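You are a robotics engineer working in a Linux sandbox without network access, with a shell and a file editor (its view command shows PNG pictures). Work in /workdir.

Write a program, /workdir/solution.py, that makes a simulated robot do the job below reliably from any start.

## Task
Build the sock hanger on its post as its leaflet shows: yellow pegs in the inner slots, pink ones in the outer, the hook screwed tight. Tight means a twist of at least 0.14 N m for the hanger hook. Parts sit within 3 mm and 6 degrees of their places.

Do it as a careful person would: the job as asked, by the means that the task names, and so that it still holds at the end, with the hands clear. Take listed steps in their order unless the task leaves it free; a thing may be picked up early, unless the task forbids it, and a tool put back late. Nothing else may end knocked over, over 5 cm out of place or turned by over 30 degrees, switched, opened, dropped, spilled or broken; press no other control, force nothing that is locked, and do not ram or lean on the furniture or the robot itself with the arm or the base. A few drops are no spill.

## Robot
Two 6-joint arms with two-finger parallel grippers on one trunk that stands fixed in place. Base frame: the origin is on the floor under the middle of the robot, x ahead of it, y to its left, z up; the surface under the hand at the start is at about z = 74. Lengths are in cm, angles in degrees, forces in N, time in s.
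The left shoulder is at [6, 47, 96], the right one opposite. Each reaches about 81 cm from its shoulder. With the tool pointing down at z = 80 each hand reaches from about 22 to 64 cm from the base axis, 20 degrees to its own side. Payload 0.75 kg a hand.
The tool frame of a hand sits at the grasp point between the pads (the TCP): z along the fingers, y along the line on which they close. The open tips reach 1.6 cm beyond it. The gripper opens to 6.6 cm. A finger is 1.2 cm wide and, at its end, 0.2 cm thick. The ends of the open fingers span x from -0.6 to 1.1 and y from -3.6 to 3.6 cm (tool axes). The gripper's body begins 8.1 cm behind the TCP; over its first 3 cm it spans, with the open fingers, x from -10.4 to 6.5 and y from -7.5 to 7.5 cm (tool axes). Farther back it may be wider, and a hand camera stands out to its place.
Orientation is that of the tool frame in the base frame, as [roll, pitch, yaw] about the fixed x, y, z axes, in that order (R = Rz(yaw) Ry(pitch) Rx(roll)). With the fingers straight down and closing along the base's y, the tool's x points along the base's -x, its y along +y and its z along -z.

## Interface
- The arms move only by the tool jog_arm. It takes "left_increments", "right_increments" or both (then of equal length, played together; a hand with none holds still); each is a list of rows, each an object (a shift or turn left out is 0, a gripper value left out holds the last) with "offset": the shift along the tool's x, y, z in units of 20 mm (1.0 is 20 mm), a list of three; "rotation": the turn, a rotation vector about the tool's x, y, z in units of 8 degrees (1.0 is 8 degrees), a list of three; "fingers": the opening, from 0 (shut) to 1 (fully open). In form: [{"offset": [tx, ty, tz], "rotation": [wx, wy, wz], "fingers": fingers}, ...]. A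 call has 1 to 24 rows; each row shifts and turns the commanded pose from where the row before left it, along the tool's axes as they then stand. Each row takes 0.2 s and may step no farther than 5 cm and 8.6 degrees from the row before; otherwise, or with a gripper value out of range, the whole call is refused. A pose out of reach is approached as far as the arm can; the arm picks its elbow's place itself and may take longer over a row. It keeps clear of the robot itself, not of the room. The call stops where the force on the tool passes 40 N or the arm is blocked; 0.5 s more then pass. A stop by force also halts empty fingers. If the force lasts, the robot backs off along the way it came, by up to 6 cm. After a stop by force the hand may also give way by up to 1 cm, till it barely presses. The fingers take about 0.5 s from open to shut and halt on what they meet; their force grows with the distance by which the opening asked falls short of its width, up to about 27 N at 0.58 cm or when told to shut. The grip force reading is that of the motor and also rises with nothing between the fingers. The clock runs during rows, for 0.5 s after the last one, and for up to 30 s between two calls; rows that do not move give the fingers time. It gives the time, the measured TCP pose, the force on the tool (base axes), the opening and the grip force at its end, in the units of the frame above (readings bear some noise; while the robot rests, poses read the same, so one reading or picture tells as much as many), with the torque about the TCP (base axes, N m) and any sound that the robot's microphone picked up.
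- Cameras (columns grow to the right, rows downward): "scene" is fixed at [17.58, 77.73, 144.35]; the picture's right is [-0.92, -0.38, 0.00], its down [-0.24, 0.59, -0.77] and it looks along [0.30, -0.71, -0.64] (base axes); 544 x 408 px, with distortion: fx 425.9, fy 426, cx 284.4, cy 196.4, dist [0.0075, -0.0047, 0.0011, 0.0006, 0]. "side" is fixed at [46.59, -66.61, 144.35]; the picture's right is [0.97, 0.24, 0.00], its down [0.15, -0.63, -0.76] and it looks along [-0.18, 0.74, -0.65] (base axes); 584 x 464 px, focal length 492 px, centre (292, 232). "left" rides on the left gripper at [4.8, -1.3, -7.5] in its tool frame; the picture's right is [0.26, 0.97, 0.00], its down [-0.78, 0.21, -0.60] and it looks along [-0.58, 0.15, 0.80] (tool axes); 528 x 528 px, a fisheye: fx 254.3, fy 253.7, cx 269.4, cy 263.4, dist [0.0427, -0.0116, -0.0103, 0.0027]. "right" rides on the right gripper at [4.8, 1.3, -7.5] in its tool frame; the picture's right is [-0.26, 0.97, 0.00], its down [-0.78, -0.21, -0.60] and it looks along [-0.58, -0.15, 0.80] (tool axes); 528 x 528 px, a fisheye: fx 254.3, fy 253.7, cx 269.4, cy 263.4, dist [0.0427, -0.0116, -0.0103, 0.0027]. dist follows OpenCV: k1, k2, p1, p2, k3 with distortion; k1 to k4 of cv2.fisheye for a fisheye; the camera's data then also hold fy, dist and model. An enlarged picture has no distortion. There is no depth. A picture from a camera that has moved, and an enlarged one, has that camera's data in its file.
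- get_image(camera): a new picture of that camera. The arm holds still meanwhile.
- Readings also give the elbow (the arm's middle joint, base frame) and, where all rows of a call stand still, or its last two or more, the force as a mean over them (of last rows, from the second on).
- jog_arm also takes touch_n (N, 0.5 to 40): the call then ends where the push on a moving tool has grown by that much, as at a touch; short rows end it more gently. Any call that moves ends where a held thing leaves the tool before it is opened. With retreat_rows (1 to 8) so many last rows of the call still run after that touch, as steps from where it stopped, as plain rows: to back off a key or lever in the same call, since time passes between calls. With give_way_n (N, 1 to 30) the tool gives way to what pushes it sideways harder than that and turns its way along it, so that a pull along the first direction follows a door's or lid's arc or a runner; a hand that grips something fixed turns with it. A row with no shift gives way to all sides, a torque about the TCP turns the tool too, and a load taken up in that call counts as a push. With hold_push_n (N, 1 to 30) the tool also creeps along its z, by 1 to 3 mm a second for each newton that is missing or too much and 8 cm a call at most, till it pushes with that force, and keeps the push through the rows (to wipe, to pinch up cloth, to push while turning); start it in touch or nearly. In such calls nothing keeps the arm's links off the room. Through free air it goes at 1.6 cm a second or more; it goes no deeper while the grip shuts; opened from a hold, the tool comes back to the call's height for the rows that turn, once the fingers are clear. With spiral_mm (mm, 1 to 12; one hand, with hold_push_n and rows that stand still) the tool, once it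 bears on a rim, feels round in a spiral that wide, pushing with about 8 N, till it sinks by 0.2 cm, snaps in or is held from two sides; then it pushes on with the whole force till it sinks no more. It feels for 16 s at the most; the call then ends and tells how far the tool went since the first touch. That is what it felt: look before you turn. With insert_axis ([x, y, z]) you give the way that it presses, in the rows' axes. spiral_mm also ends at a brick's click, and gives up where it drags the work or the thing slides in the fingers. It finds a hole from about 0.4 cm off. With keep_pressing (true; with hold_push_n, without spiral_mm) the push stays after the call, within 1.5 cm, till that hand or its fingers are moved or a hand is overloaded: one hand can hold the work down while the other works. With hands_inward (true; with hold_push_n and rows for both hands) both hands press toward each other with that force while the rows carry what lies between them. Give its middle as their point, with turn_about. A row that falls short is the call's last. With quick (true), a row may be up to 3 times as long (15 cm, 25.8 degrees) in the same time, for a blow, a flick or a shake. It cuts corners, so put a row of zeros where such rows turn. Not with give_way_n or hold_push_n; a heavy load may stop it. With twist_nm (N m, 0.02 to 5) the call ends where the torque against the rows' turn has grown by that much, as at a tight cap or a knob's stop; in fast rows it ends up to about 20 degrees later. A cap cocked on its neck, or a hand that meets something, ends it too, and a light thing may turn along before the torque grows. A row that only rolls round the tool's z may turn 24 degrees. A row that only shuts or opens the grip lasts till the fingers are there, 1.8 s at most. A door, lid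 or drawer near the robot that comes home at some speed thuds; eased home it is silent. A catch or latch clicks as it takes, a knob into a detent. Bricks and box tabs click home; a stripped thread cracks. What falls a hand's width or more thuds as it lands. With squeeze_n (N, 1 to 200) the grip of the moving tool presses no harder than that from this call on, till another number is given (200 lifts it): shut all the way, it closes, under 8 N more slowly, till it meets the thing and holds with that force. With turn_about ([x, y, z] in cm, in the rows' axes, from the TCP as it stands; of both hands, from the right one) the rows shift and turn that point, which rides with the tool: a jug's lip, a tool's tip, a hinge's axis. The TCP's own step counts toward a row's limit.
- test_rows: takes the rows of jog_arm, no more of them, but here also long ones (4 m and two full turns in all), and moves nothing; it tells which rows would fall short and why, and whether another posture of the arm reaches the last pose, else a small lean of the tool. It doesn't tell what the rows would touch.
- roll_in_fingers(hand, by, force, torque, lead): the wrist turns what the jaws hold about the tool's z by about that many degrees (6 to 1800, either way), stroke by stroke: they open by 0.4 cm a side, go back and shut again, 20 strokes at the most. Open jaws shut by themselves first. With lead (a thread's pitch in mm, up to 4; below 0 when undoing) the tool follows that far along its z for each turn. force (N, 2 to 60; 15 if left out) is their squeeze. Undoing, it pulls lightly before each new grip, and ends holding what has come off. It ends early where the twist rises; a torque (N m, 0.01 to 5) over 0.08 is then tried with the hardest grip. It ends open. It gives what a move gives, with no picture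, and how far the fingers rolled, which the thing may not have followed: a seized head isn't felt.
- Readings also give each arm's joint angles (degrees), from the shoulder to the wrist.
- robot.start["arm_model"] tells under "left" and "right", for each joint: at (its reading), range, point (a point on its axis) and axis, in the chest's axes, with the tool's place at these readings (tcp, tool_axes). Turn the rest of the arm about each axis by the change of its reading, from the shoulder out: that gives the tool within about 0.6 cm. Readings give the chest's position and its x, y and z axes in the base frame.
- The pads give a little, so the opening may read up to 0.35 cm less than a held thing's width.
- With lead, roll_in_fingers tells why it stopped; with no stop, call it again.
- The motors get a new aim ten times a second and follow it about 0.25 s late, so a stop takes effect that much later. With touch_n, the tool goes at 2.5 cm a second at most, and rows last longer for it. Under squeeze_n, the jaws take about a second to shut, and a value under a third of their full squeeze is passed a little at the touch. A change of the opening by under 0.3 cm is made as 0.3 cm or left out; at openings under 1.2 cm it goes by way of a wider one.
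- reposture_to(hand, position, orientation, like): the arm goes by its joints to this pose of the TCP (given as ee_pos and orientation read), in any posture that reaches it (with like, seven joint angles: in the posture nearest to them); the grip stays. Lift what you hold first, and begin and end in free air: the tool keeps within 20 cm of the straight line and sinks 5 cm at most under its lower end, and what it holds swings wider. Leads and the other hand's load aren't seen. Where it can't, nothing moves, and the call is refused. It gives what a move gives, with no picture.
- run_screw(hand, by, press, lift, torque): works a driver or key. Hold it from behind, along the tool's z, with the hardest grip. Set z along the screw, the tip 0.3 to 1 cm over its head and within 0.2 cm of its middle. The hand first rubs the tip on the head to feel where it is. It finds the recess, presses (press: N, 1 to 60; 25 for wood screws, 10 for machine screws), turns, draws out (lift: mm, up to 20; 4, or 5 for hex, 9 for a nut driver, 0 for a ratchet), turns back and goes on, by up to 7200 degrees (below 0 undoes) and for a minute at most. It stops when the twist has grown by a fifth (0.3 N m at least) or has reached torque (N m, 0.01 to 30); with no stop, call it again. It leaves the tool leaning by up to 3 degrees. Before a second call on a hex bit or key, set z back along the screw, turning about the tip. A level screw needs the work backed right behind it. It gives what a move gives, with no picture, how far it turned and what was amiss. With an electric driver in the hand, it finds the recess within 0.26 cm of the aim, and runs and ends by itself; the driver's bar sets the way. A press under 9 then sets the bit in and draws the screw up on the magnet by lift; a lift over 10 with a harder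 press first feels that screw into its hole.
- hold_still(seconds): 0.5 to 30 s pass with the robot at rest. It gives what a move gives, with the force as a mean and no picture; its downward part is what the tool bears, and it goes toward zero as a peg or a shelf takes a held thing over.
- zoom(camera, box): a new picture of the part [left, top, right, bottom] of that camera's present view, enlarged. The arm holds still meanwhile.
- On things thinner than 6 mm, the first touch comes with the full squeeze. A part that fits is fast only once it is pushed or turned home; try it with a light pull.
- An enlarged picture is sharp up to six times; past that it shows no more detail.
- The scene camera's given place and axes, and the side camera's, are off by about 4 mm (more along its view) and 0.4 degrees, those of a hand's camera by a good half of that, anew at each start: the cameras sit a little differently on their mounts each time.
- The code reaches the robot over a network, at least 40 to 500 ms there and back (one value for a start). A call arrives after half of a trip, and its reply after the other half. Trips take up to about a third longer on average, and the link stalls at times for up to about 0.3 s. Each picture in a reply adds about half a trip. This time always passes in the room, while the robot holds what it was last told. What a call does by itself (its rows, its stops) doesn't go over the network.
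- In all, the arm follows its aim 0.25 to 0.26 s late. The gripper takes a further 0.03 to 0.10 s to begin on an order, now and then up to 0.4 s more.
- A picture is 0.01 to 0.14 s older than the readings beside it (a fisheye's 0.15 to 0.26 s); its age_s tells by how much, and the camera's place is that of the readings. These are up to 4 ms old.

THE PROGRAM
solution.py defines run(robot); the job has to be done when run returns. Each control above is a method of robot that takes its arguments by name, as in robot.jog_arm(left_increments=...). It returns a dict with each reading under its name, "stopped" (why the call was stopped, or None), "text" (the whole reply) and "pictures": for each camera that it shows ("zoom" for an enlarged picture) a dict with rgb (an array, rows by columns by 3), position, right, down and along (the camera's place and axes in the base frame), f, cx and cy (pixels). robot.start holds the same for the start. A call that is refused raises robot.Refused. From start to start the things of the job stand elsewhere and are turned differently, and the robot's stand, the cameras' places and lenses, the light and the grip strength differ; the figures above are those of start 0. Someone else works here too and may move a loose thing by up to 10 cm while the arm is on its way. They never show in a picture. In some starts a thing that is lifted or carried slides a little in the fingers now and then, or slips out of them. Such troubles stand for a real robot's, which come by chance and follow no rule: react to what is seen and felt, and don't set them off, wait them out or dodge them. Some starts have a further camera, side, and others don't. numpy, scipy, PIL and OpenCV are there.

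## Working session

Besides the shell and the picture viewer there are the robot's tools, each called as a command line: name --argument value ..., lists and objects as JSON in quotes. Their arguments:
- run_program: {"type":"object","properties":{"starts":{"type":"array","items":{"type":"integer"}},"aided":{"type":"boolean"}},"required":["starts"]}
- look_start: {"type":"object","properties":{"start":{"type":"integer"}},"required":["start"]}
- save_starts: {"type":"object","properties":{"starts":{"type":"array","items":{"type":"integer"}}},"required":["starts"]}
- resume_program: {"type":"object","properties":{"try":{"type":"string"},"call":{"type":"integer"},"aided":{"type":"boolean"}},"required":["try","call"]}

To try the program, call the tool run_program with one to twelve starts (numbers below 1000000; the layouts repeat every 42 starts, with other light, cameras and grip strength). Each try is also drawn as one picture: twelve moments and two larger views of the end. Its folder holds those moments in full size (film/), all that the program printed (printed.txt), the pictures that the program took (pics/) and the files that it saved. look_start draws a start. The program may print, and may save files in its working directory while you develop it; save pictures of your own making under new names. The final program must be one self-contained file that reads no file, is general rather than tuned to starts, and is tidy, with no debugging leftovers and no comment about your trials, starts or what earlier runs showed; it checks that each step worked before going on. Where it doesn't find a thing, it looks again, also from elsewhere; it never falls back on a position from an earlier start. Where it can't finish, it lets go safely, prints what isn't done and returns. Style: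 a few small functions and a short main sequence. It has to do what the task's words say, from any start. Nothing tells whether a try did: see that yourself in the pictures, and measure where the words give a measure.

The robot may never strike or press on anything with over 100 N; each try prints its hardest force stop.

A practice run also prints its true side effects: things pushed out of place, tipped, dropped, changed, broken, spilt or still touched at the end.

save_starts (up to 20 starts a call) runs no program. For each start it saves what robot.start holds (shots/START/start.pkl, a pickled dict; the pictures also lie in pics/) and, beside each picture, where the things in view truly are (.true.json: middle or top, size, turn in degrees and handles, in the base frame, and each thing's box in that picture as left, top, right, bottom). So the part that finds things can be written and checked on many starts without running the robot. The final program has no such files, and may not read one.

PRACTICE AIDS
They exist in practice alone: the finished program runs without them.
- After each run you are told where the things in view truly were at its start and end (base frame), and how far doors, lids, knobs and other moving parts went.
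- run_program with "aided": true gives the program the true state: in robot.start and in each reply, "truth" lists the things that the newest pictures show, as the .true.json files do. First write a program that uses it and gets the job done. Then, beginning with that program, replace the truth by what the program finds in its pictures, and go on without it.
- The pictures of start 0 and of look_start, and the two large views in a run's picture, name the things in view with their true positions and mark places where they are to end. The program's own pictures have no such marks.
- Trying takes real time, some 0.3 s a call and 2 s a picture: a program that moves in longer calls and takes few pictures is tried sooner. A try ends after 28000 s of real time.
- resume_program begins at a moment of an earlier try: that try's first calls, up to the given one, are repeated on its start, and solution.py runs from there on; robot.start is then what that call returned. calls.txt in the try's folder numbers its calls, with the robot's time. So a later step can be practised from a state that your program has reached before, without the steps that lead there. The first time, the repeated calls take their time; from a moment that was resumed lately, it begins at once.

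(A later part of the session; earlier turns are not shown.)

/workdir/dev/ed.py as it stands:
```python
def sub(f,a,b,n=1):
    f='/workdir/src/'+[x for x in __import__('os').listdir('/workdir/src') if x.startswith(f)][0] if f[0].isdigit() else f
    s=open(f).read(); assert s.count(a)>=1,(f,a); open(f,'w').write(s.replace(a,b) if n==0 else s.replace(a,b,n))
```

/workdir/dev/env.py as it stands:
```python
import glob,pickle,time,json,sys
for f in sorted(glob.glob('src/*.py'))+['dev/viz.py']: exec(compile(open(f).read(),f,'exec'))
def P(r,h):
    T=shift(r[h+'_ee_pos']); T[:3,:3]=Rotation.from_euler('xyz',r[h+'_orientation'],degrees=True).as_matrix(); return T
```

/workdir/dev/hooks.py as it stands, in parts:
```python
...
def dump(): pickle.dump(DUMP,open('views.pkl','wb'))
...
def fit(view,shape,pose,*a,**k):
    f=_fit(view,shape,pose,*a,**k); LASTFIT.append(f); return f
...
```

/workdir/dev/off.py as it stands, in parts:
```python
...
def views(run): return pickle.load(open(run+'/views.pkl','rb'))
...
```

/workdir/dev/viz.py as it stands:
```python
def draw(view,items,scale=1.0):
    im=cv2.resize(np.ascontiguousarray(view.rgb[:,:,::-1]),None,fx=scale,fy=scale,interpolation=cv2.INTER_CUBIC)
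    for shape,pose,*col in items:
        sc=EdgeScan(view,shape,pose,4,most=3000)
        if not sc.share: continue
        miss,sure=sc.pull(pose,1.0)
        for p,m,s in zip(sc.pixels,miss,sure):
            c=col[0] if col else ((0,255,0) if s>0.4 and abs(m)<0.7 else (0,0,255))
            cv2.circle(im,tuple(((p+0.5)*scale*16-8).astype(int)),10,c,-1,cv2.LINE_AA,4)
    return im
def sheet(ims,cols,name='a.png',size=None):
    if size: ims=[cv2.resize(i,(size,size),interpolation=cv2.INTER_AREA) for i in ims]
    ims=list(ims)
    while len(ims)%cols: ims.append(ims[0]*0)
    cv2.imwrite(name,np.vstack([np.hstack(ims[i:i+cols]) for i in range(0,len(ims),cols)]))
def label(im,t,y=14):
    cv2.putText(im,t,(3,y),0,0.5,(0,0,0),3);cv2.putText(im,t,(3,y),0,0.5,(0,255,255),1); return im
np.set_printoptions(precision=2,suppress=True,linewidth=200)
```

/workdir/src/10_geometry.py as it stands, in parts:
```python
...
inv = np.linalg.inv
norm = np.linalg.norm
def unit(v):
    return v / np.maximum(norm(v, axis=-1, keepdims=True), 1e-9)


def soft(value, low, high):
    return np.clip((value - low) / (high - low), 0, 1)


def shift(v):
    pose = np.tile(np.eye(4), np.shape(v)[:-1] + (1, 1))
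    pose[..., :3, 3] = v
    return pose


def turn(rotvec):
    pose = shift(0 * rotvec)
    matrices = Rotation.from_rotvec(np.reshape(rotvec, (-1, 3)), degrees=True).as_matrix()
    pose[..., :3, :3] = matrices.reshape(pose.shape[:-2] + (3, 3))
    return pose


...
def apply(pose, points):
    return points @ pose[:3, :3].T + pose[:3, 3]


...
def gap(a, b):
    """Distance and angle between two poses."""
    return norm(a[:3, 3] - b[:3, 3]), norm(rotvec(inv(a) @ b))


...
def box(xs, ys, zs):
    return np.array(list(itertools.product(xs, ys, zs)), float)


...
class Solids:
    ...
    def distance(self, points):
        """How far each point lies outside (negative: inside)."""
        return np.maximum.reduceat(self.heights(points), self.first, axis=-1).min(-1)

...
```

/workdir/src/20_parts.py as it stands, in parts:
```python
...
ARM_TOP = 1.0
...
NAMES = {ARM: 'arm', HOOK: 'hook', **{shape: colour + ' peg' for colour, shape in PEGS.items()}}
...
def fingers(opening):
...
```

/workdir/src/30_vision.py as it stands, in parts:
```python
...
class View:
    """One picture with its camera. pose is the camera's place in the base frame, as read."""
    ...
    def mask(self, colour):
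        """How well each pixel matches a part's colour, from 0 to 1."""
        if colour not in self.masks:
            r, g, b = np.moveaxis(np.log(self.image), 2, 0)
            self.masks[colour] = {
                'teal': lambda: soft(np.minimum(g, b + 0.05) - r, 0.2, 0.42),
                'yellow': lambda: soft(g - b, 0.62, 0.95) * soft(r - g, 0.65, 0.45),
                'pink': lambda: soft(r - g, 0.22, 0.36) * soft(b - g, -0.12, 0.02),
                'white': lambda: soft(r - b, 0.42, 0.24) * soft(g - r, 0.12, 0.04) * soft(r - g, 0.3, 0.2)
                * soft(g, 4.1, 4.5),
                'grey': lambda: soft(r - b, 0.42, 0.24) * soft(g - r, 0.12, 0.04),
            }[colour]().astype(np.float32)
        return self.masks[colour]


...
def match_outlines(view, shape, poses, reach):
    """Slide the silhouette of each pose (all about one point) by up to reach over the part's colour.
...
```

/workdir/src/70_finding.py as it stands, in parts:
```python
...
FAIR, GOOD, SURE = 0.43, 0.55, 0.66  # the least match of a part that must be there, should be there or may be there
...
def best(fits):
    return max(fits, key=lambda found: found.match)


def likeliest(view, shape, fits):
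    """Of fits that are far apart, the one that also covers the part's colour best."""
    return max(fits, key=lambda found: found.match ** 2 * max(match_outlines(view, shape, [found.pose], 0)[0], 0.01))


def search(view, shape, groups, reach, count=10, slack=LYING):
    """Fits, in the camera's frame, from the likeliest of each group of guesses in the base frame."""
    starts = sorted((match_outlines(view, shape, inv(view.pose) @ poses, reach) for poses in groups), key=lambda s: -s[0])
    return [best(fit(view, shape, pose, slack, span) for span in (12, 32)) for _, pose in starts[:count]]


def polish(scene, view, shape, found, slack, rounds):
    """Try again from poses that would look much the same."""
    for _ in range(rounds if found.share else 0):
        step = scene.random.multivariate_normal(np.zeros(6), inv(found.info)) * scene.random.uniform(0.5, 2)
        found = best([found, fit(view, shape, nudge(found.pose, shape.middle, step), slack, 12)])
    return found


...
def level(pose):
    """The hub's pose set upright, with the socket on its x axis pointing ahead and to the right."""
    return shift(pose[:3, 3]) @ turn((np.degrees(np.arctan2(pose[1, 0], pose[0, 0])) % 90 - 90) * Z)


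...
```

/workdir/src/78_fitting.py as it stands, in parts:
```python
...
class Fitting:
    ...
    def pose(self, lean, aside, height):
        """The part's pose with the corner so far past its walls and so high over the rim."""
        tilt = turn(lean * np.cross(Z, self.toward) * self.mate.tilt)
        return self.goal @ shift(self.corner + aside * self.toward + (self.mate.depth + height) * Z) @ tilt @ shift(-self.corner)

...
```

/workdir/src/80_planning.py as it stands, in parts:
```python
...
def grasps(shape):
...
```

View /workdir/a.png

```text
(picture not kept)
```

```bash
cd /workdir && cp -r src old/src_041 && cat > dev/z4.py <<'EOF'
exec(open('dev/env.py').read())
np.set_printoptions(precision=2,suppress=True,linewidth=200)
def load(d):
    v=View({**d['pic'],'rgb':cv2.imdecode(d['jpg'],1)}); v.pose=d['pose']; return v
rng=np.random.default_rng(0); R=[]
for f in sorted(glob.glob('runs/039_*/views.pkl')+glob.glob('runs/041_*/views.pkl')):
    D=pickle.load(open(f,'rb')); ids=[i for i,d in enumerate(D) if d['fits'] and 'pink' in d['fits'][0][0] and d['fits'][0][4] is not None and d['opening']<2.3]
    for i in rng.permutation(ids)[:14]:
        d=D[i]; v=load(d); s,p,m,sh,guess=d['fits'][0]; shape=eval(s)
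        v.screens=[(fingers(round(d['opening'],1)),inv(d['mount']),0.06)]; r,g,b=np.moveaxis(np.log(v.image),2,0); row=[]
        for mask in (None,soft(r-g+0.6*(b-g),0.14,0.28),soft(r-g+0.6*(b-g),0.18,0.32),soft(r+b-2*g,0.15,0.35),soft(r+b-2*g,0.22,0.4)):
            if mask is not None: v.masks['pink']=mask.astype(np.float32)
            F=fit(v,shape,p,(0.3,2),6); row.append((F.match,match_outlines(v,shape,[F.pose],0)[0],gap(F.pose,p)[0]))
        R.append(row)
R=np.array(R); print(len(R))
for k in range(3): print(np.percentile(R[:,:,k],[2,10,50,90],axis=0))
EOF
time python dev/z4.py
```

```text
252
[[0.5  0.55 0.52 0.52 0.46]
 [0.57 0.6  0.59 0.59 0.57]
 [0.69 0.72 0.72 0.72 0.69]
 [0.79 0.81 0.81 0.81 0.8 ]]
[[-1.04  1.42  1.42  1.38  1.27]
 [ 1.27  5.1   4.82  4.77  4.19]
 [ 5.14  6.65  6.46  6.37  6.09]
 [ 6.64  7.79  7.59  7.45  7.08]]
[[0.   0.   0.   0.   0.  ]
 [0.   0.   0.   0.   0.  ]
 [0.01 0.02 0.01 0.01 0.01]
 [0.06 0.08 0.06 0.07 0.08]]
real	0m17.600s
user	0m15.709s
sys	0m1.786s
```

```bash
cd /workdir && cat > dev/z5.py <<'EOF'
# dataset of hook sightings: (view, hub pose, truth)
exec(open('dev/env.py').read())
import re
out=[]
for run in sorted(glob.glob('runs/03[89]_*')+glob.glob('runs/041_*')):
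    try: D=pickle.load(open(run+'/views.pkl','rb')); L=open(run+'/log.txt').read().split('\n')
    except Exception: continue
    last=None; ids=[]; prev=None
    for l in L:
        if ' LOOK ' in l: last=int(l.split()[2])
        if 'STEP stroke' in l and last not in ids: ids.append(last)
    if not ids: continue
    hubs=[d for d in D[:ids[0]] if d['fits'] and d['fits'][0][0]=='HUB' and d['fits'][0][2]>0.55]
    hub=level(hubs[-1]['pose']@hubs[-1]['fits'][0][1])
    for i in ids[:9]: out.append((run,i,D[i],hub))
pickle.dump(out,open('/tmp/hooks.pkl','wb')); print(len(out)); print([t for t in out[0][2]['truth'] if 'hook' in t['name']])
EOF
python dev/z5.py
```

```text
209
[{'name': 'hanger hook', 'centre': [45.2, -9.0, 91.0], 'size': [5.6, 5.6, 10.2], 'yaw': -105.0, 'tilt': 0, 'foot_top_z': [85.9, 96.1]}]
```

```bash
cd /workdir && cat > /tmp/e.py <<'EOF'
exec(open('/workdir/dev/ed.py').read())
sub('30', "'pink': lambda: soft(r - g, 0.22, 0.36) * soft(b - g, -0.12, 0.02),", "'pink': lambda: soft(r - g + 0.6 * (b - g), 0.15, 0.29),")
EOF
python /tmp/e.py; cat > dev/z6.py <<'EOF'
exec(open('dev/env.py').read())
np.set_printoptions(precision=2,suppress=True,linewidth=200)
def load(d):
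    v=View({**d['pic'],'rgb':cv2.imdecode(d['jpg'],1)}); v.pose=d['pose']; return v
bad=[];R=[]
for run,i,d,hub in pickle.load(open('/tmp/hooks.pkl','rb')):
    v=load(d); v.screens=[(fingers(round(d['opening'],1)),inv(d['mount']),0.06)]
    t0=time.process_time()
    seat=hub@shift((ARM_TOP+0.2)*Z)
    guesses=seat@turn(np.arange(0,360,15)[:,None]*Z)
    fits=search(v,HOOK,guesses[:,None],1.2,int(sys.argv[1]),(0.4,(2,2,15)))
    f=likeliest(v,HOOK,fits); T=v.pose@f.pose
    yaw=np.degrees(np.arctan2(T[1,0],T[0,0])); tr=[t for t in d['truth'] if 'hook' in t['name']][0]
    e=(yaw-tr['yaw']+180)%360-180; off=(T-seat)[:3,3]
    R.append((f.match,e,*off,time.process_time()-t0))
    if f.match<0.5 or abs(e)>8 or norm(off)>0.9: print(run,i,'m %.2f e %.0f'%(f.match,e),off); im=draw(v,[(HOOK,f.pose)]); label(im,'%s %d'%(run[5:],i)); bad.append(im)
print(np.percentile(R,[0,2,10,50,90,98,100],axis=0))
if bad: sheet(bad[:18],6,size=320)
EOF
time python dev/z6.py 8
```

```text
runs/038_start13 146 m 0.70 e 179 [0.02 0.1  0.41]
runs/038_start13 147 m 0.68 e 179 [0.12 0.32 0.31]
runs/038_start13 148 m 0.68 e 180 [0.14 0.32 0.24]
runs/038_start13 149 m 0.68 e 180 [0.11 0.29 0.18]
runs/038_start13 150 m 0.67 e 180 [0.12 0.26 0.11]
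runs/038_start13 151 m 0.68 e 179 [0.13 0.3  0.08]
runs/038_start13 152 m 0.67 e 179 [0.1  0.3  0.01]
runs/038_start14 146 m 0.72 e 180 [ 0.04 -0.12  0.19]
runs/038_start14 147 m 0.58 e 178 [ 0.05 -0.04  0.1 ]
runs/038_start14 148 m 0.44 e -180 [0.19 0.21 0.47]
runs/038_start14 149 m 0.67 e -180 [ 0.06 -0.02  0.04]
runs/038_start14 150 m 0.44 e -179 [0.19 0.23 0.45]
runs/038_start14 151 m 0.68 e -180 [ 0.07 -0.02 -0.1 ]
runs/038_start14 152 m 0.68 e -180 [ 0.07 -0.06 -0.18]
runs/038_start14 153 m 0.70 e 180 [ 0.05 -0.03 -0.23]
runs/038_start15 206 m 0.71 e -178 [-0.53 -0.66 -0.69]
runs/038_start15 207 m 0.67 e -180 [-0.24 -0.04  0.11]
runs/038_start15 208 m 0.69 e -180 [-0.21 -0.06  0.08]
runs/038_start15 209 m 0.67 e -180 [-0.21 -0.08  0.01]
runs/038_start15 210 m 0.67 e -179 [-0.2  -0.06 -0.02]
runs/038_start15 211 m 0.67 e -179 [-0.2  -0.09 -0.07]
runs/038_start15 212 m 0.67 e -180 [-0.17 -0.08 -0.12]
runs/038_start16 143 m 0.78 e -179 [-0.11  0.03  0.22]
runs/038_start16 144 m 0.74 e -179 [-0.13  0.11  0.17]
runs/038_start16 145 m 0.77 e -180 [-0.08  0.08  0.09]
runs/038_start16 146 m 0.76 e -179 [-0.11  0.09  0.07]
runs/038_start16 147 m 0.76 e -179 [-0.11  0.08 -0.  ]
runs/038_start16 148 m 0.74 e -180 [-0.13  0.11 -0.07]
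runs/038_start16 149 m 0.77 e -179 [-0.08  0.07 -0.14]
runs/038_start18 164 m 0.70 e 180 [0.03 0.17 0.34]
runs/038_start18 165 m 0.68 e 179 [0.03 0.16 0.28]
runs/038_start18 166 m 0.69 e 179 [0.05 0.15 0.23]
runs/038_start18 167 m 0.71 e 179 [0.05 0.17 0.13]
runs/038_start18 168 m 0.69 e -180 [0.06 0.16 0.07]
runs/038_start18 169 m 0.69 e 180 [ 0.07  0.13 -0.01]
runs/038_start18 170 m 0.65 e 180 [ 0.03  0.16 -0.04]
runs/038_start22 145 m 0.43 e -179 [0.05 0.44 0.24]
runs/038_start22 146 m 0.49 e -179 [0.05 0.27 0.38]
runs/038_start22 147 m 0.70 e 180 [-0.12 -0.06  0.05]
runs/038_start22 148 m 0.72 e 180 [-0.13 -0.06 -0.03]
runs/038_start22 149 m 0.74 e -179 [-0.13 -0.09 -0.12]
runs/038_start22 150 m 0.75 e -180 [-0.12 -0.08 -0.17]
runs/038_start35 154 m 0.72 e -180 [0.15 0.05 0.28]
runs/038_start35 155 m 0.69 e 180 [0.18 0.04 0.27]
runs/038_start35 156 m 0.69 e -180 [0.14 0.05 0.19]
runs/038_start35 157 m 0.70 e 180 [0.17 0.   0.09]
runs/038_start35 158 m 0.71 e 180 [0.15 0.02 0.03]
runs/038_start35 159 m 0.69 e -180 [ 0.16  0.01 -0.03]
runs/038_start35 160 m 0.72 e 180 [ 0.15  0.   -0.11]
runs/038_start42 142 m 0.68 e -179 [ 0.09 -0.04  0.2 ]
runs/038_start42 144 m 0.70 e -179 [-0.06 -0.04  0.11]
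runs/038_start42 145 m 0.67 e -179 [-0.05 -0.06  0.05]
runs/038_start42 147 m 0.69 e -179 [-0.05 -0.03 -0.06]
runs/038_start42 148 m 0.71 e -179 [-0.06 -0.07 -0.13]
runs/039_start19 122 m 0.71 e -179 [-0.04  0.03  0.22]
runs/039_start19 126 m 0.68 e -179 [-0.23  0.07 -0.01]
runs/039_start19 127 m 0.66 e 180 [-0.22  0.05 -0.04]
runs/039_start19 129 m 0.71 e -179 [-0.04  0.04 -0.11]
runs/039_start20 141 m 0.78 e -180 [-0.04  0.17  0.17]
runs/039_start20 142 m 0.69 e 180 [0.04 0.08 0.19]
runs/039_start20 143 m 0.74 e -180 [0.07 0.09 0.13]
runs/039_start20 144 m 0.73 e -180 [0.07 0.08 0.05]
runs/039_start20 145 m 0.73 e 180 [ 0.07  0.1  -0.02]
runs/039_start20 146 m 0.73 e 180 [ 0.05  0.08 -0.07]
runs/039_start20 147 m 0.73 e -180 [ 0.08  0.08 -0.11]
runs/039_start23 151 m 0.72 e -179 [ 0.01 -0.03  0.25]
runs/039_start23 152 m 0.63 e -179 [ 0.09 -0.05  0.22]
runs/039_start23 153 m 0.68 e -180 [ 0.06 -0.06  0.19]
runs/039_start23 155 m 0.64 e -180 [ 0.12 -0.05  0.08]
runs/039_start23 156 m 0.68 e -180 [ 0.08 -0.04  0.07]
runs/039_start23 157 m 0.68 e -179 [ 0.09 -0.02  0.  ]
runs/039_start23 159 m 0.68 e -180 [ 0.08 -0.05 -0.09]
runs/039_start25 172 m 0.80 e 180 [0.12 0.09 0.35]
runs/039_start25 173 m 0.74 e 180 [ 0.13 -0.07  0.32]
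runs/039_start25 174 m 0.76 e 179 [ 0.15 -0.05  0.24]
runs/039_start25 175 m 0.73 e 180 [ 0.16 -0.06  0.22]
runs/039_start25 176 m 0.76 e 180 [ 0.14 -0.02  0.13]
runs/039_start25 177 m 0.74 e 179 [ 0.14 -0.01  0.09]
runs/039_start25 178 m 0.77 e 180 [ 0.16 -0.01  0.01]
runs/039_start27 131 m 0.70 e -180 [-0.05 -0.06  0.28]
runs/039_start27 132 m 0.69 e -180 [ 0.04 -0.03  0.24]
runs/039_start27 133 m 0.47 e -180 [0.24 0.29 0.41]
runs/039_start27 134 m 0.71 e 180 [ 0.04 -0.03  0.15]
runs/039_start27 135 m 0.71 e 180 [ 0.02 -0.01  0.11]
runs/039_start27 136 m 0.71 e -180 [ 0.03 -0.04  0.02]
runs/039_start27 137 m 0.71 e -180 [ 0.01  0.02 -0.03]
runs/039_start55 155 m 0.69 e 180 [0.08 0.05 0.23]
runs/039_start55 156 m 0.71 e 179 [ 0.15 -0.06  0.13]
runs/039_start55 157 m 0.70 e 179 [ 0.16 -0.04  0.1 ]
runs/039_start55 158 m 0.69 e 179 [ 0.16 -0.03  0.03]
runs/039_start55 159 m 0.66 e 179 [ 0.14 -0.04 -0.04]
runs/039_start55 160 m 0.69 e 179 [ 0.04  0.07 -0.03]
runs/039_start55 161 m 0.67 e 179 [ 0.17 -0.05 -0.07]
runs/039_start55 162 m 0.66 e 179 [ 0.14 -0.03 -0.12]
runs/039_start56 155 m 0.73 e -180 [-0.05 -0.05  0.2 ]
runs/039_start56 156 m 0.66 e -179 [ 0.01 -0.07  0.18]
runs/039_start56 157 m 0.65 e -180 [-0.   -0.05  0.15]
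runs/039_start56 158 m 0.63 e -180 [ 0.   -0.04  0.11]
runs/039_start56 159 m 0.70 e 180 [-0.07 -0.07  0.03]
runs/039_start56 160 m 0.62 e 180 [-0.04 -0.04  0.07]
runs/039_start56 161 m 0.72 e 180 [-0.05 -0.06 -0.05]
runs/039_start56 162 m 0.61 e 12 [ 0.1  -0.14 -0.08]
runs/039_start56 163 m 0.69 e -180 [ 0.06 -0.15 -0.08]
runs/039_start64 148 m 0.73 e -180 [0.06 0.04 0.35]
runs/039_start64 149 m 0.72 e -180 [0.04 0.02 0.34]
runs/039_start64 150 m 0.70 e -180 [ 0.05 -0.01  0.25]
runs/039_start64 151 m 0.71 e -180 [0.03 0.02 0.18]
runs/039_start64 152 m 0.69 e -179 [ 0.03 -0.01  0.1 ]
runs/039_start64 153 m 0.70 e -180 [ 0.03 -0.01  0.03]
runs/039_start64 154 m 0.70 e -180 [ 0.05  0.01 -0.03]
runs/039_start80 151 m 0.72 e 180 [ 0.1  -0.07  0.23]
runs/039_start80 153 m 0.72 e -180 [ 0.08 -0.08  0.14]
runs/041_start106 155 m 0.70 e -180 [-0.12  0.02 -0.02]
runs/041_start106 156 m 0.67 e -180 [-0.08 -0.07  0.15]
runs/041_start106 157 m 0.63 e 180 [-0.07 -0.07  0.12]
runs/041_start106 158 m 0.64 e 180 [-0.06 -0.08  0.05]
runs/041_start106 159 m 0.64 e -180 [-0.06 -0.07 -0.01]
runs/041_start106 160 m 0.70 e -180 [-0.1  -0.04 -0.08]
runs/041_start106 161 m 0.70 e -179 [-0.08 -0.01 -0.15]
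runs/041_start106 162 m 0.70 e -179 [-0.11 -0.04 -0.23]
runs/041_start106 163 m 0.73 e 180 [ 0.02 -0.05 -0.22]
runs/041_start28 146 m 0.64 e 179 [-0.04 -0.09  0.21]
runs/041_start28 147 m 0.68 e 180 [ 0.   -0.07  0.15]
runs/041_start28 148 m 0.69 e 180 [-0.01 -0.07  0.07]
runs/041_start28 149 m 0.68 e 179 [ 0.01 -0.06  0.02]
runs/041_start28 150 m 0.68 e -180 [-0.01 -0.08 -0.07]
runs/041_start28 151 m 0.68 e 180 [-0.02 -0.07 -0.12]
runs/041_start28 152 m 0.67 e -180 [-0.03 -0.06 -0.17]
runs/041_start29 144 m 0.67 e 180 [-0.02 -0.01  0.34]
runs/041_start29 145 m 0.66 e -180 [-0.09 -0.02  0.3 ]
runs/041_start29 147 m 0.67 e -179 [-0.08 -0.04  0.11]
runs/041_start29 148 m 0.67 e 180 [-0.08 -0.02  0.07]
runs/041_start29 149 m 0.67 e 180 [-0.06 -0.06 -0.01]
runs/041_start30 154 m 0.80 e 179 [-0.13  0.27  0.24]
runs/041_start30 155 m 0.72 e 180 [-0.12  0.25  0.23]
runs/041_start30 156 m 0.72 e 179 [-0.17  0.23  0.18]
runs/041_start30 157 m 0.72 e 180 [-0.12  0.26  0.11]
runs/041_start30 158 m 0.73 e 180 [-0.11  0.24  0.03]
runs/041_start30 159 m 0.73 e 180 [-0.12  0.25 -0.01]
runs/041_start30 160 m 0.71 e 180 [-0.14  0.28 -0.07]
runs/041_start31 133 m 0.71 e 180 [0.03 0.06 0.28]
runs/041_start31 134 m 0.70 e 180 [-0.    0.08  0.18]
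runs/041_start31 135 m 0.69 e 180 [0.   0.08 0.11]
runs/041_start31 136 m 0.70 e 180 [0.01 0.09 0.08]
runs/041_start31 137 m 0.70 e 180 [ 0.01  0.08 -0.  ]
runs/041_start31 138 m 0.69 e 179 [-0.    0.06 -0.04]
runs/041_start31 139 m 0.71 e 180 [ 0.   0.1 -0.1]
runs/041_start32 150 m 0.67 e -180 [-0.06 -0.14  0.3 ]
runs/041_start32 151 m 0.43 e 1 [0.15 0.33 0.4 ]
runs/041_start32 152 m 0.69 e -179 [-0.09 -0.01  0.17]
runs/041_start32 153 m 0.69 e -180 [-0.05 -0.03  0.11]
runs/041_start32 155 m 0.67 e -179 [-0.1  -0.06 -0.06]
runs/041_start32 156 m 0.66 e 180 [-0.09 -0.06 -0.12]
runs/041_start33 143 m 0.81 e -180 [0.1  0.01 0.26]
runs/041_start33 144 m 0.75 e -180 [ 0.12 -0.09  0.22]
runs/041_start33 145 m 0.78 e 179 [ 0.15 -0.05  0.14]
runs/041_start33 146 m 0.71 e 180 [ 0.13 -0.11  0.09]
runs/041_start33 147 m 0.78 e 180 [ 0.15 -0.06  0.05]
runs/041_start33 148 m 0.73 e 180 [ 0.13 -0.07 -0.02]
runs/041_start33 149 m 0.77 e 179 [ 0.15  0.02 -0.12]
runs/041_start34 217 m 0.68 e 179 [0.07 0.06 0.21]
runs/041_start34 218 m 0.70 e -180 [ 0.2  -0.21  0.16]
runs/041_start34 219 m 0.66 e 179 [ 0.2  -0.15  0.08]
runs/041_start34 220 m 0.67 e 179 [ 0.21 -0.15  0.03]
runs/041_start34 221 m 0.65 e 179 [ 0.21 -0.16  0.01]
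runs/041_start34 222 m 0.63 e 180 [ 0.2  -0.14 -0.09]
runs/041_start34 223 m 0.64 e 180 [ 0.22 -0.09 -0.11]
runs/041_start36 157 m 0.76 e -180 [-0.07 -0.18  0.13]
runs/041_start36 158 m 0.73 e -180 [-0.16 -0.14  0.08]
runs/041_start36 159 m 0.72 e -180 [-0.17 -0.1   0.04]
runs/041_start36 160 m 0.73 e 179 [-0.16 -0.11 -0.03]
runs/041_start36 161 m 0.70 e 180 [-0.16 -0.15 -0.09]
runs/041_start36 162 m 0.72 e 180 [-0.16 -0.15 -0.1 ]
runs/041_start36 163 m 0.71 e 180 [-0.16 -0.12 -0.16]
runs/041_start99 139 m 0.74 e -180 [-0.9  -1.11 -1.25]
runs/041_start99 140 m 0.74 e -179 [-0.02  0.05  0.22]
runs/041_start99 141 m 0.74 e -179 [-0.    0.04  0.21]
runs/041_start99 142 m 0.74 e -179 [0.02 0.04 0.23]
runs/041_start99 143 m 0.74 e -179 [0.02 0.03 0.23]
runs/041_start99 144 m 0.73 e -179 [0.02 0.03 0.23]
runs/041_start99 145 m 0.74 e -179 [0.01 0.05 0.25]
runs/041_start99 146 m 0.73 e -179 [0.02 0.04 0.25]
runs/041_start99 147 m 0.74 e -179 [-0.    0.03  0.25]
[[   0.43 -180.     -0.9    -1.11   -1.25    0.39]
 [   0.48 -179.98   -0.24   -0.16   -0.21    0.41]
 [   0.64 -179.85   -0.14   -0.09   -0.11    0.46]
 [   0.69    0.59    0.02   -0.02    0.09    0.54]
 [   0.74  179.81    0.15    0.17    0.29    0.6 ]
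 [   0.78  179.97    0.2     0.3     0.4     0.64]
 [   0.81  179.99    0.24    0.44    0.47    0.67]]
real	2m1.607s
user	1m55.709s
sys	0m0.205s
```

```bash
cd /workdir && cat > dev/z6.py <<'EOF'
exec(open('dev/env.py').read())
np.set_printoptions(precision=2,suppress=True,linewidth=200)
def load(d):
    v=View({**d['pic'],'rgb':cv2.imdecode(d['jpg'],1)}); v.pose=d['pose']; return v
class S: random=np.random.default_rng(0)
bad=[];R=[]
for run,i,d,hub in pickle.load(open('/tmp/hooks.pkl','rb'))[int(sys.argv[2])::2]:
    v=load(d); v.screens=[(fingers(round(d['opening'],1)),inv(d['mount']),0.06)]
    t0=time.process_time()
    seat=hub@shift((ARM_TOP+0.2)*Z)
    guesses=shift(float(sys.argv[1])*unit(S.random.normal(size=3)))@seat@turn(np.arange(0,360,15)[:,None,None]*Z)
    slack=(0.6,(2,2,15))
    fits=search(v,HOOK,guesses,2.5,8,slack)
    f=polish(S,v,HOOK,likeliest(v,HOOK,fits),slack,8); T=v.pose@f.pose
    yaw=np.degrees(np.arctan2(T[1,0],T[0,0])); tr=[t for t in d['truth'] if 'hook' in t['name']][0]
    e=(yaw-tr['yaw']+90)%180-90; off=(T-seat)[:3,3]
    R.append((f.match,e,*off,time.process_time()-t0))
    if f.match<0.5 or abs(e)>8 or norm(off)>0.9: print(run,i,'m %.2f e %.0f'%(f.match,e),off)
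print(np.percentile(R,[0,2,10,50,98,100],axis=0))
EOF
(python dev/z6.py 0.3 0 > /tmp/o1 & python dev/z6.py 1.8 1 > /tmp/o2; wait); tail -22 /tmp/o1 /tmp/o2 2>/dev/null || (tail -n 22 /tmp/o1; tail -n 22 /tmp/o2)
```

```text
runs/039_start27 133 m 0.62 e -19 [ 0.02 -0.03  0.15]
runs/041_start99 139 m 0.75 e 0 [-0.9  -1.11 -1.29]
[[  0.57 -19.12  -0.9   -1.11  -1.29   0.58]
 [  0.57  -0.84  -0.24  -0.15  -0.22   0.62]
 [  0.65  -0.68  -0.15  -0.09  -0.11   0.71]
 [  0.7    0.06   0.01  -0.03   0.09   0.78]
 [  0.77   1.43   0.2    0.28   0.33   0.9 ]
 [  0.8    3.69   0.22   0.32   0.4    0.94]]
runs/038_start14 148 m 0.37 e 10 [ 0.43  0.5  -1.15]
runs/038_start15 206 m 0.72 e 1 [-0.52 -0.66 -0.71]
runs/038_start18 164 m 0.58 e 61 [0.04 0.17 0.33]
runs/038_start22 145 m 0.42 e 3 [ 0.13  0.44 -1.31]
[[ 0.37 -1.15 -0.52 -0.66 -1.31  0.53]
 [ 0.56 -0.98 -0.22 -0.18 -0.68  0.55]
 [ 0.65 -0.53 -0.13 -0.08 -0.11  0.73]
 [ 0.7   0.11  0.02 -0.02  0.08  0.78]
 [ 0.78  3.13  0.2   0.32  0.36  0.87]
 [ 0.82 60.77  0.43  0.5   0.37  0.89]]
```

```bash
cd /workdir && python - <<'EOF'
s=open('dev/z6.py').read()
s=s.replace("""    fits=search(v,HOOK,guesses,2.5,8,slack)
    f=polish(S,v,HOOK,likeliest(v,HOOK,fits),slack,8); T""","""    f=best(search(v,HOOK,guesses,2.5,5,slack))
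    for _ in range(2):
        f=best([f]+[fit(v,HOOK,f.pose@turn(yaw*Z),slack,span) for yaw in range(0,360,20) for span in (12,32)])
        if f.match>SURE: break
    T""")
open('dev/z6.py','w').write(s)
EOF
(python dev/z6.py 0.3 0 > /tmp/o1 & python dev/z6.py 1.8 1 > /tmp/o2; wait); tail -n 22 /tmp/o1; tail -n 22 /tmp/o2
```

```text
runs/038_start22 146 m 0.60 e 22 [-0.1  -0.04  0.09]
runs/039_start27 133 m 0.49 e 0 [0.24 0.29 0.51]
runs/041_start99 139 m 0.75 e -0 [-0.9  -1.11 -1.28]
[[ 0.49 -0.84 -0.9  -1.11 -1.28  1.  ]
 [ 0.56 -0.78 -0.24 -0.15 -0.23  1.09]
 [ 0.64 -0.63 -0.15 -0.09 -0.11  1.13]
 [ 0.69  0.06  0.01 -0.03  0.09  1.41]
 [ 0.77  1.84  0.21  0.29  0.35  2.71]
 [ 0.8  21.51  0.24  0.32  0.51  2.75]]
runs/038_start15 206 m 0.71 e 1 [-0.53 -0.66 -0.68]
runs/038_start22 145 m 0.44 e 0 [0.06 0.33 0.39]
runs/038_start22 147 m 0.40 e 9 [-0.03  0.28 -1.16]
runs/039_start27 132 m 0.39 e -18 [ 0.34  0.47 -0.4 ]
runs/041_start106 161 m 0.63 e 10 [-0.08 -0.04 -0.23]
[[  0.39 -17.9   -0.53  -0.66  -1.16   1.03]
 [  0.45  -1.94  -0.22  -0.18  -0.39   1.09]
 [  0.63  -0.62  -0.13  -0.09  -0.12   1.16]
 [  0.7    0.07   0.02  -0.01   0.08   1.43]
 [  0.78   1.97   0.2    0.32   0.35   2.59]
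 [  0.82   9.82   0.34   0.47   0.39   2.82]]
```

```bash
cd /workdir && cat > dev/z7.py <<'EOF'
exec(open('dev/env.py').read())
np.set_printoptions(precision=2,suppress=True,linewidth=200)
PADS=box((-0.3,1),(-0.6,0,0.6),(-0.5,0.5,1.5))
for s in NAMES: print(NAMES[s],max(s.distance(apply(g.pose,PADS)).min() for g in grasps(s)))
R=[]
for f in sorted(glob.glob('runs/03[89]_*/views.pkl')+glob.glob('runs/041_*/views.pkl')):
    D=pickle.load(open(f,'rb')); n=0
    for i,d in enumerate(D):
        for s,p,m,sh,g in d['fits']:
            if g is None or s=='HUB' or m<0.55: continue
            s=eval(s); dist=lambda p:s.distance(apply(inv(d['mount']@p),PADS)).min()
            if dist(g)<0.1:
                R.append(dist(p))
                if dist(p)>0.15: print(f[5:-10],i,NAMES[s],'%.2f m %.2f w %.1f'%(dist(p),m,d['opening']))
print(len(R),np.percentile(R,[50,99,99.9]))
EOF
python dev/z7.py | tail -40
```

```text
arm 0.13
hook 0.0033426285
yellow peg 0.13
pink peg 0.13
038_start13 306 pink peg 0.20 m 0.64 w 1.3
038_start14 188 yellow peg 0.17 m 0.80 w 2.1
038_start14 251 pink peg 0.15 m 0.61 w 1.3
038_start14 287 pink peg 0.75 m 0.66 w 2.1
038_start15 400 arm 0.28 m 0.68 w 1.3
038_start18 267 pink peg 0.31 m 0.66 w 1.3
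039_start19 280 pink peg 0.21 m 0.73 w 3.1
039_start23 56 hook 2.22 m 0.67 w 0.7
039_start64 310 pink peg 1.07 m 0.61 w 2.1
041_start30 100 arm 0.51 m 0.68 w 2.6
041_start30 313 pink peg 2.44 m 0.73 w 2.1
041_start31 190 yellow peg 0.33 m 0.73 w 3.1
041_start31 314 arm 0.29 m 0.74 w 1.4
041_start34 318 pink peg 1.84 m 0.71 w 2.1
041_start34 349 pink peg 1.81 m 0.74 w 2.1
041_start36 114 arm 0.35 m 0.75 w 2.6
2905 [-0.28  0.1   1.82]
```

```bash
cd /workdir && cat > dev/z8.py <<'EOF'
exec(open('dev/env.py').read())
def load(d):
    v=View({**d['pic'],'rgb':cv2.imdecode(d['jpg'],1)}); v.pose=d['pose']; return v
ims=[]
for a in sys.argv[1:]:
    r,i=a.split(':'); d=pickle.load(open('runs/%s/views.pkl'%r,'rb'))[int(i)]; im=draw(load(d),[(eval(s),p) for s,p,*_ in d['fits']]); label(im,a); ims.append(im)
sheet(ims,min(4,len(ims)),size=400)
EOF
python dev/z8.py 038_start14:287 039_start23:56 039_start64:310 041_start30:100
```

```text
(no output)
```

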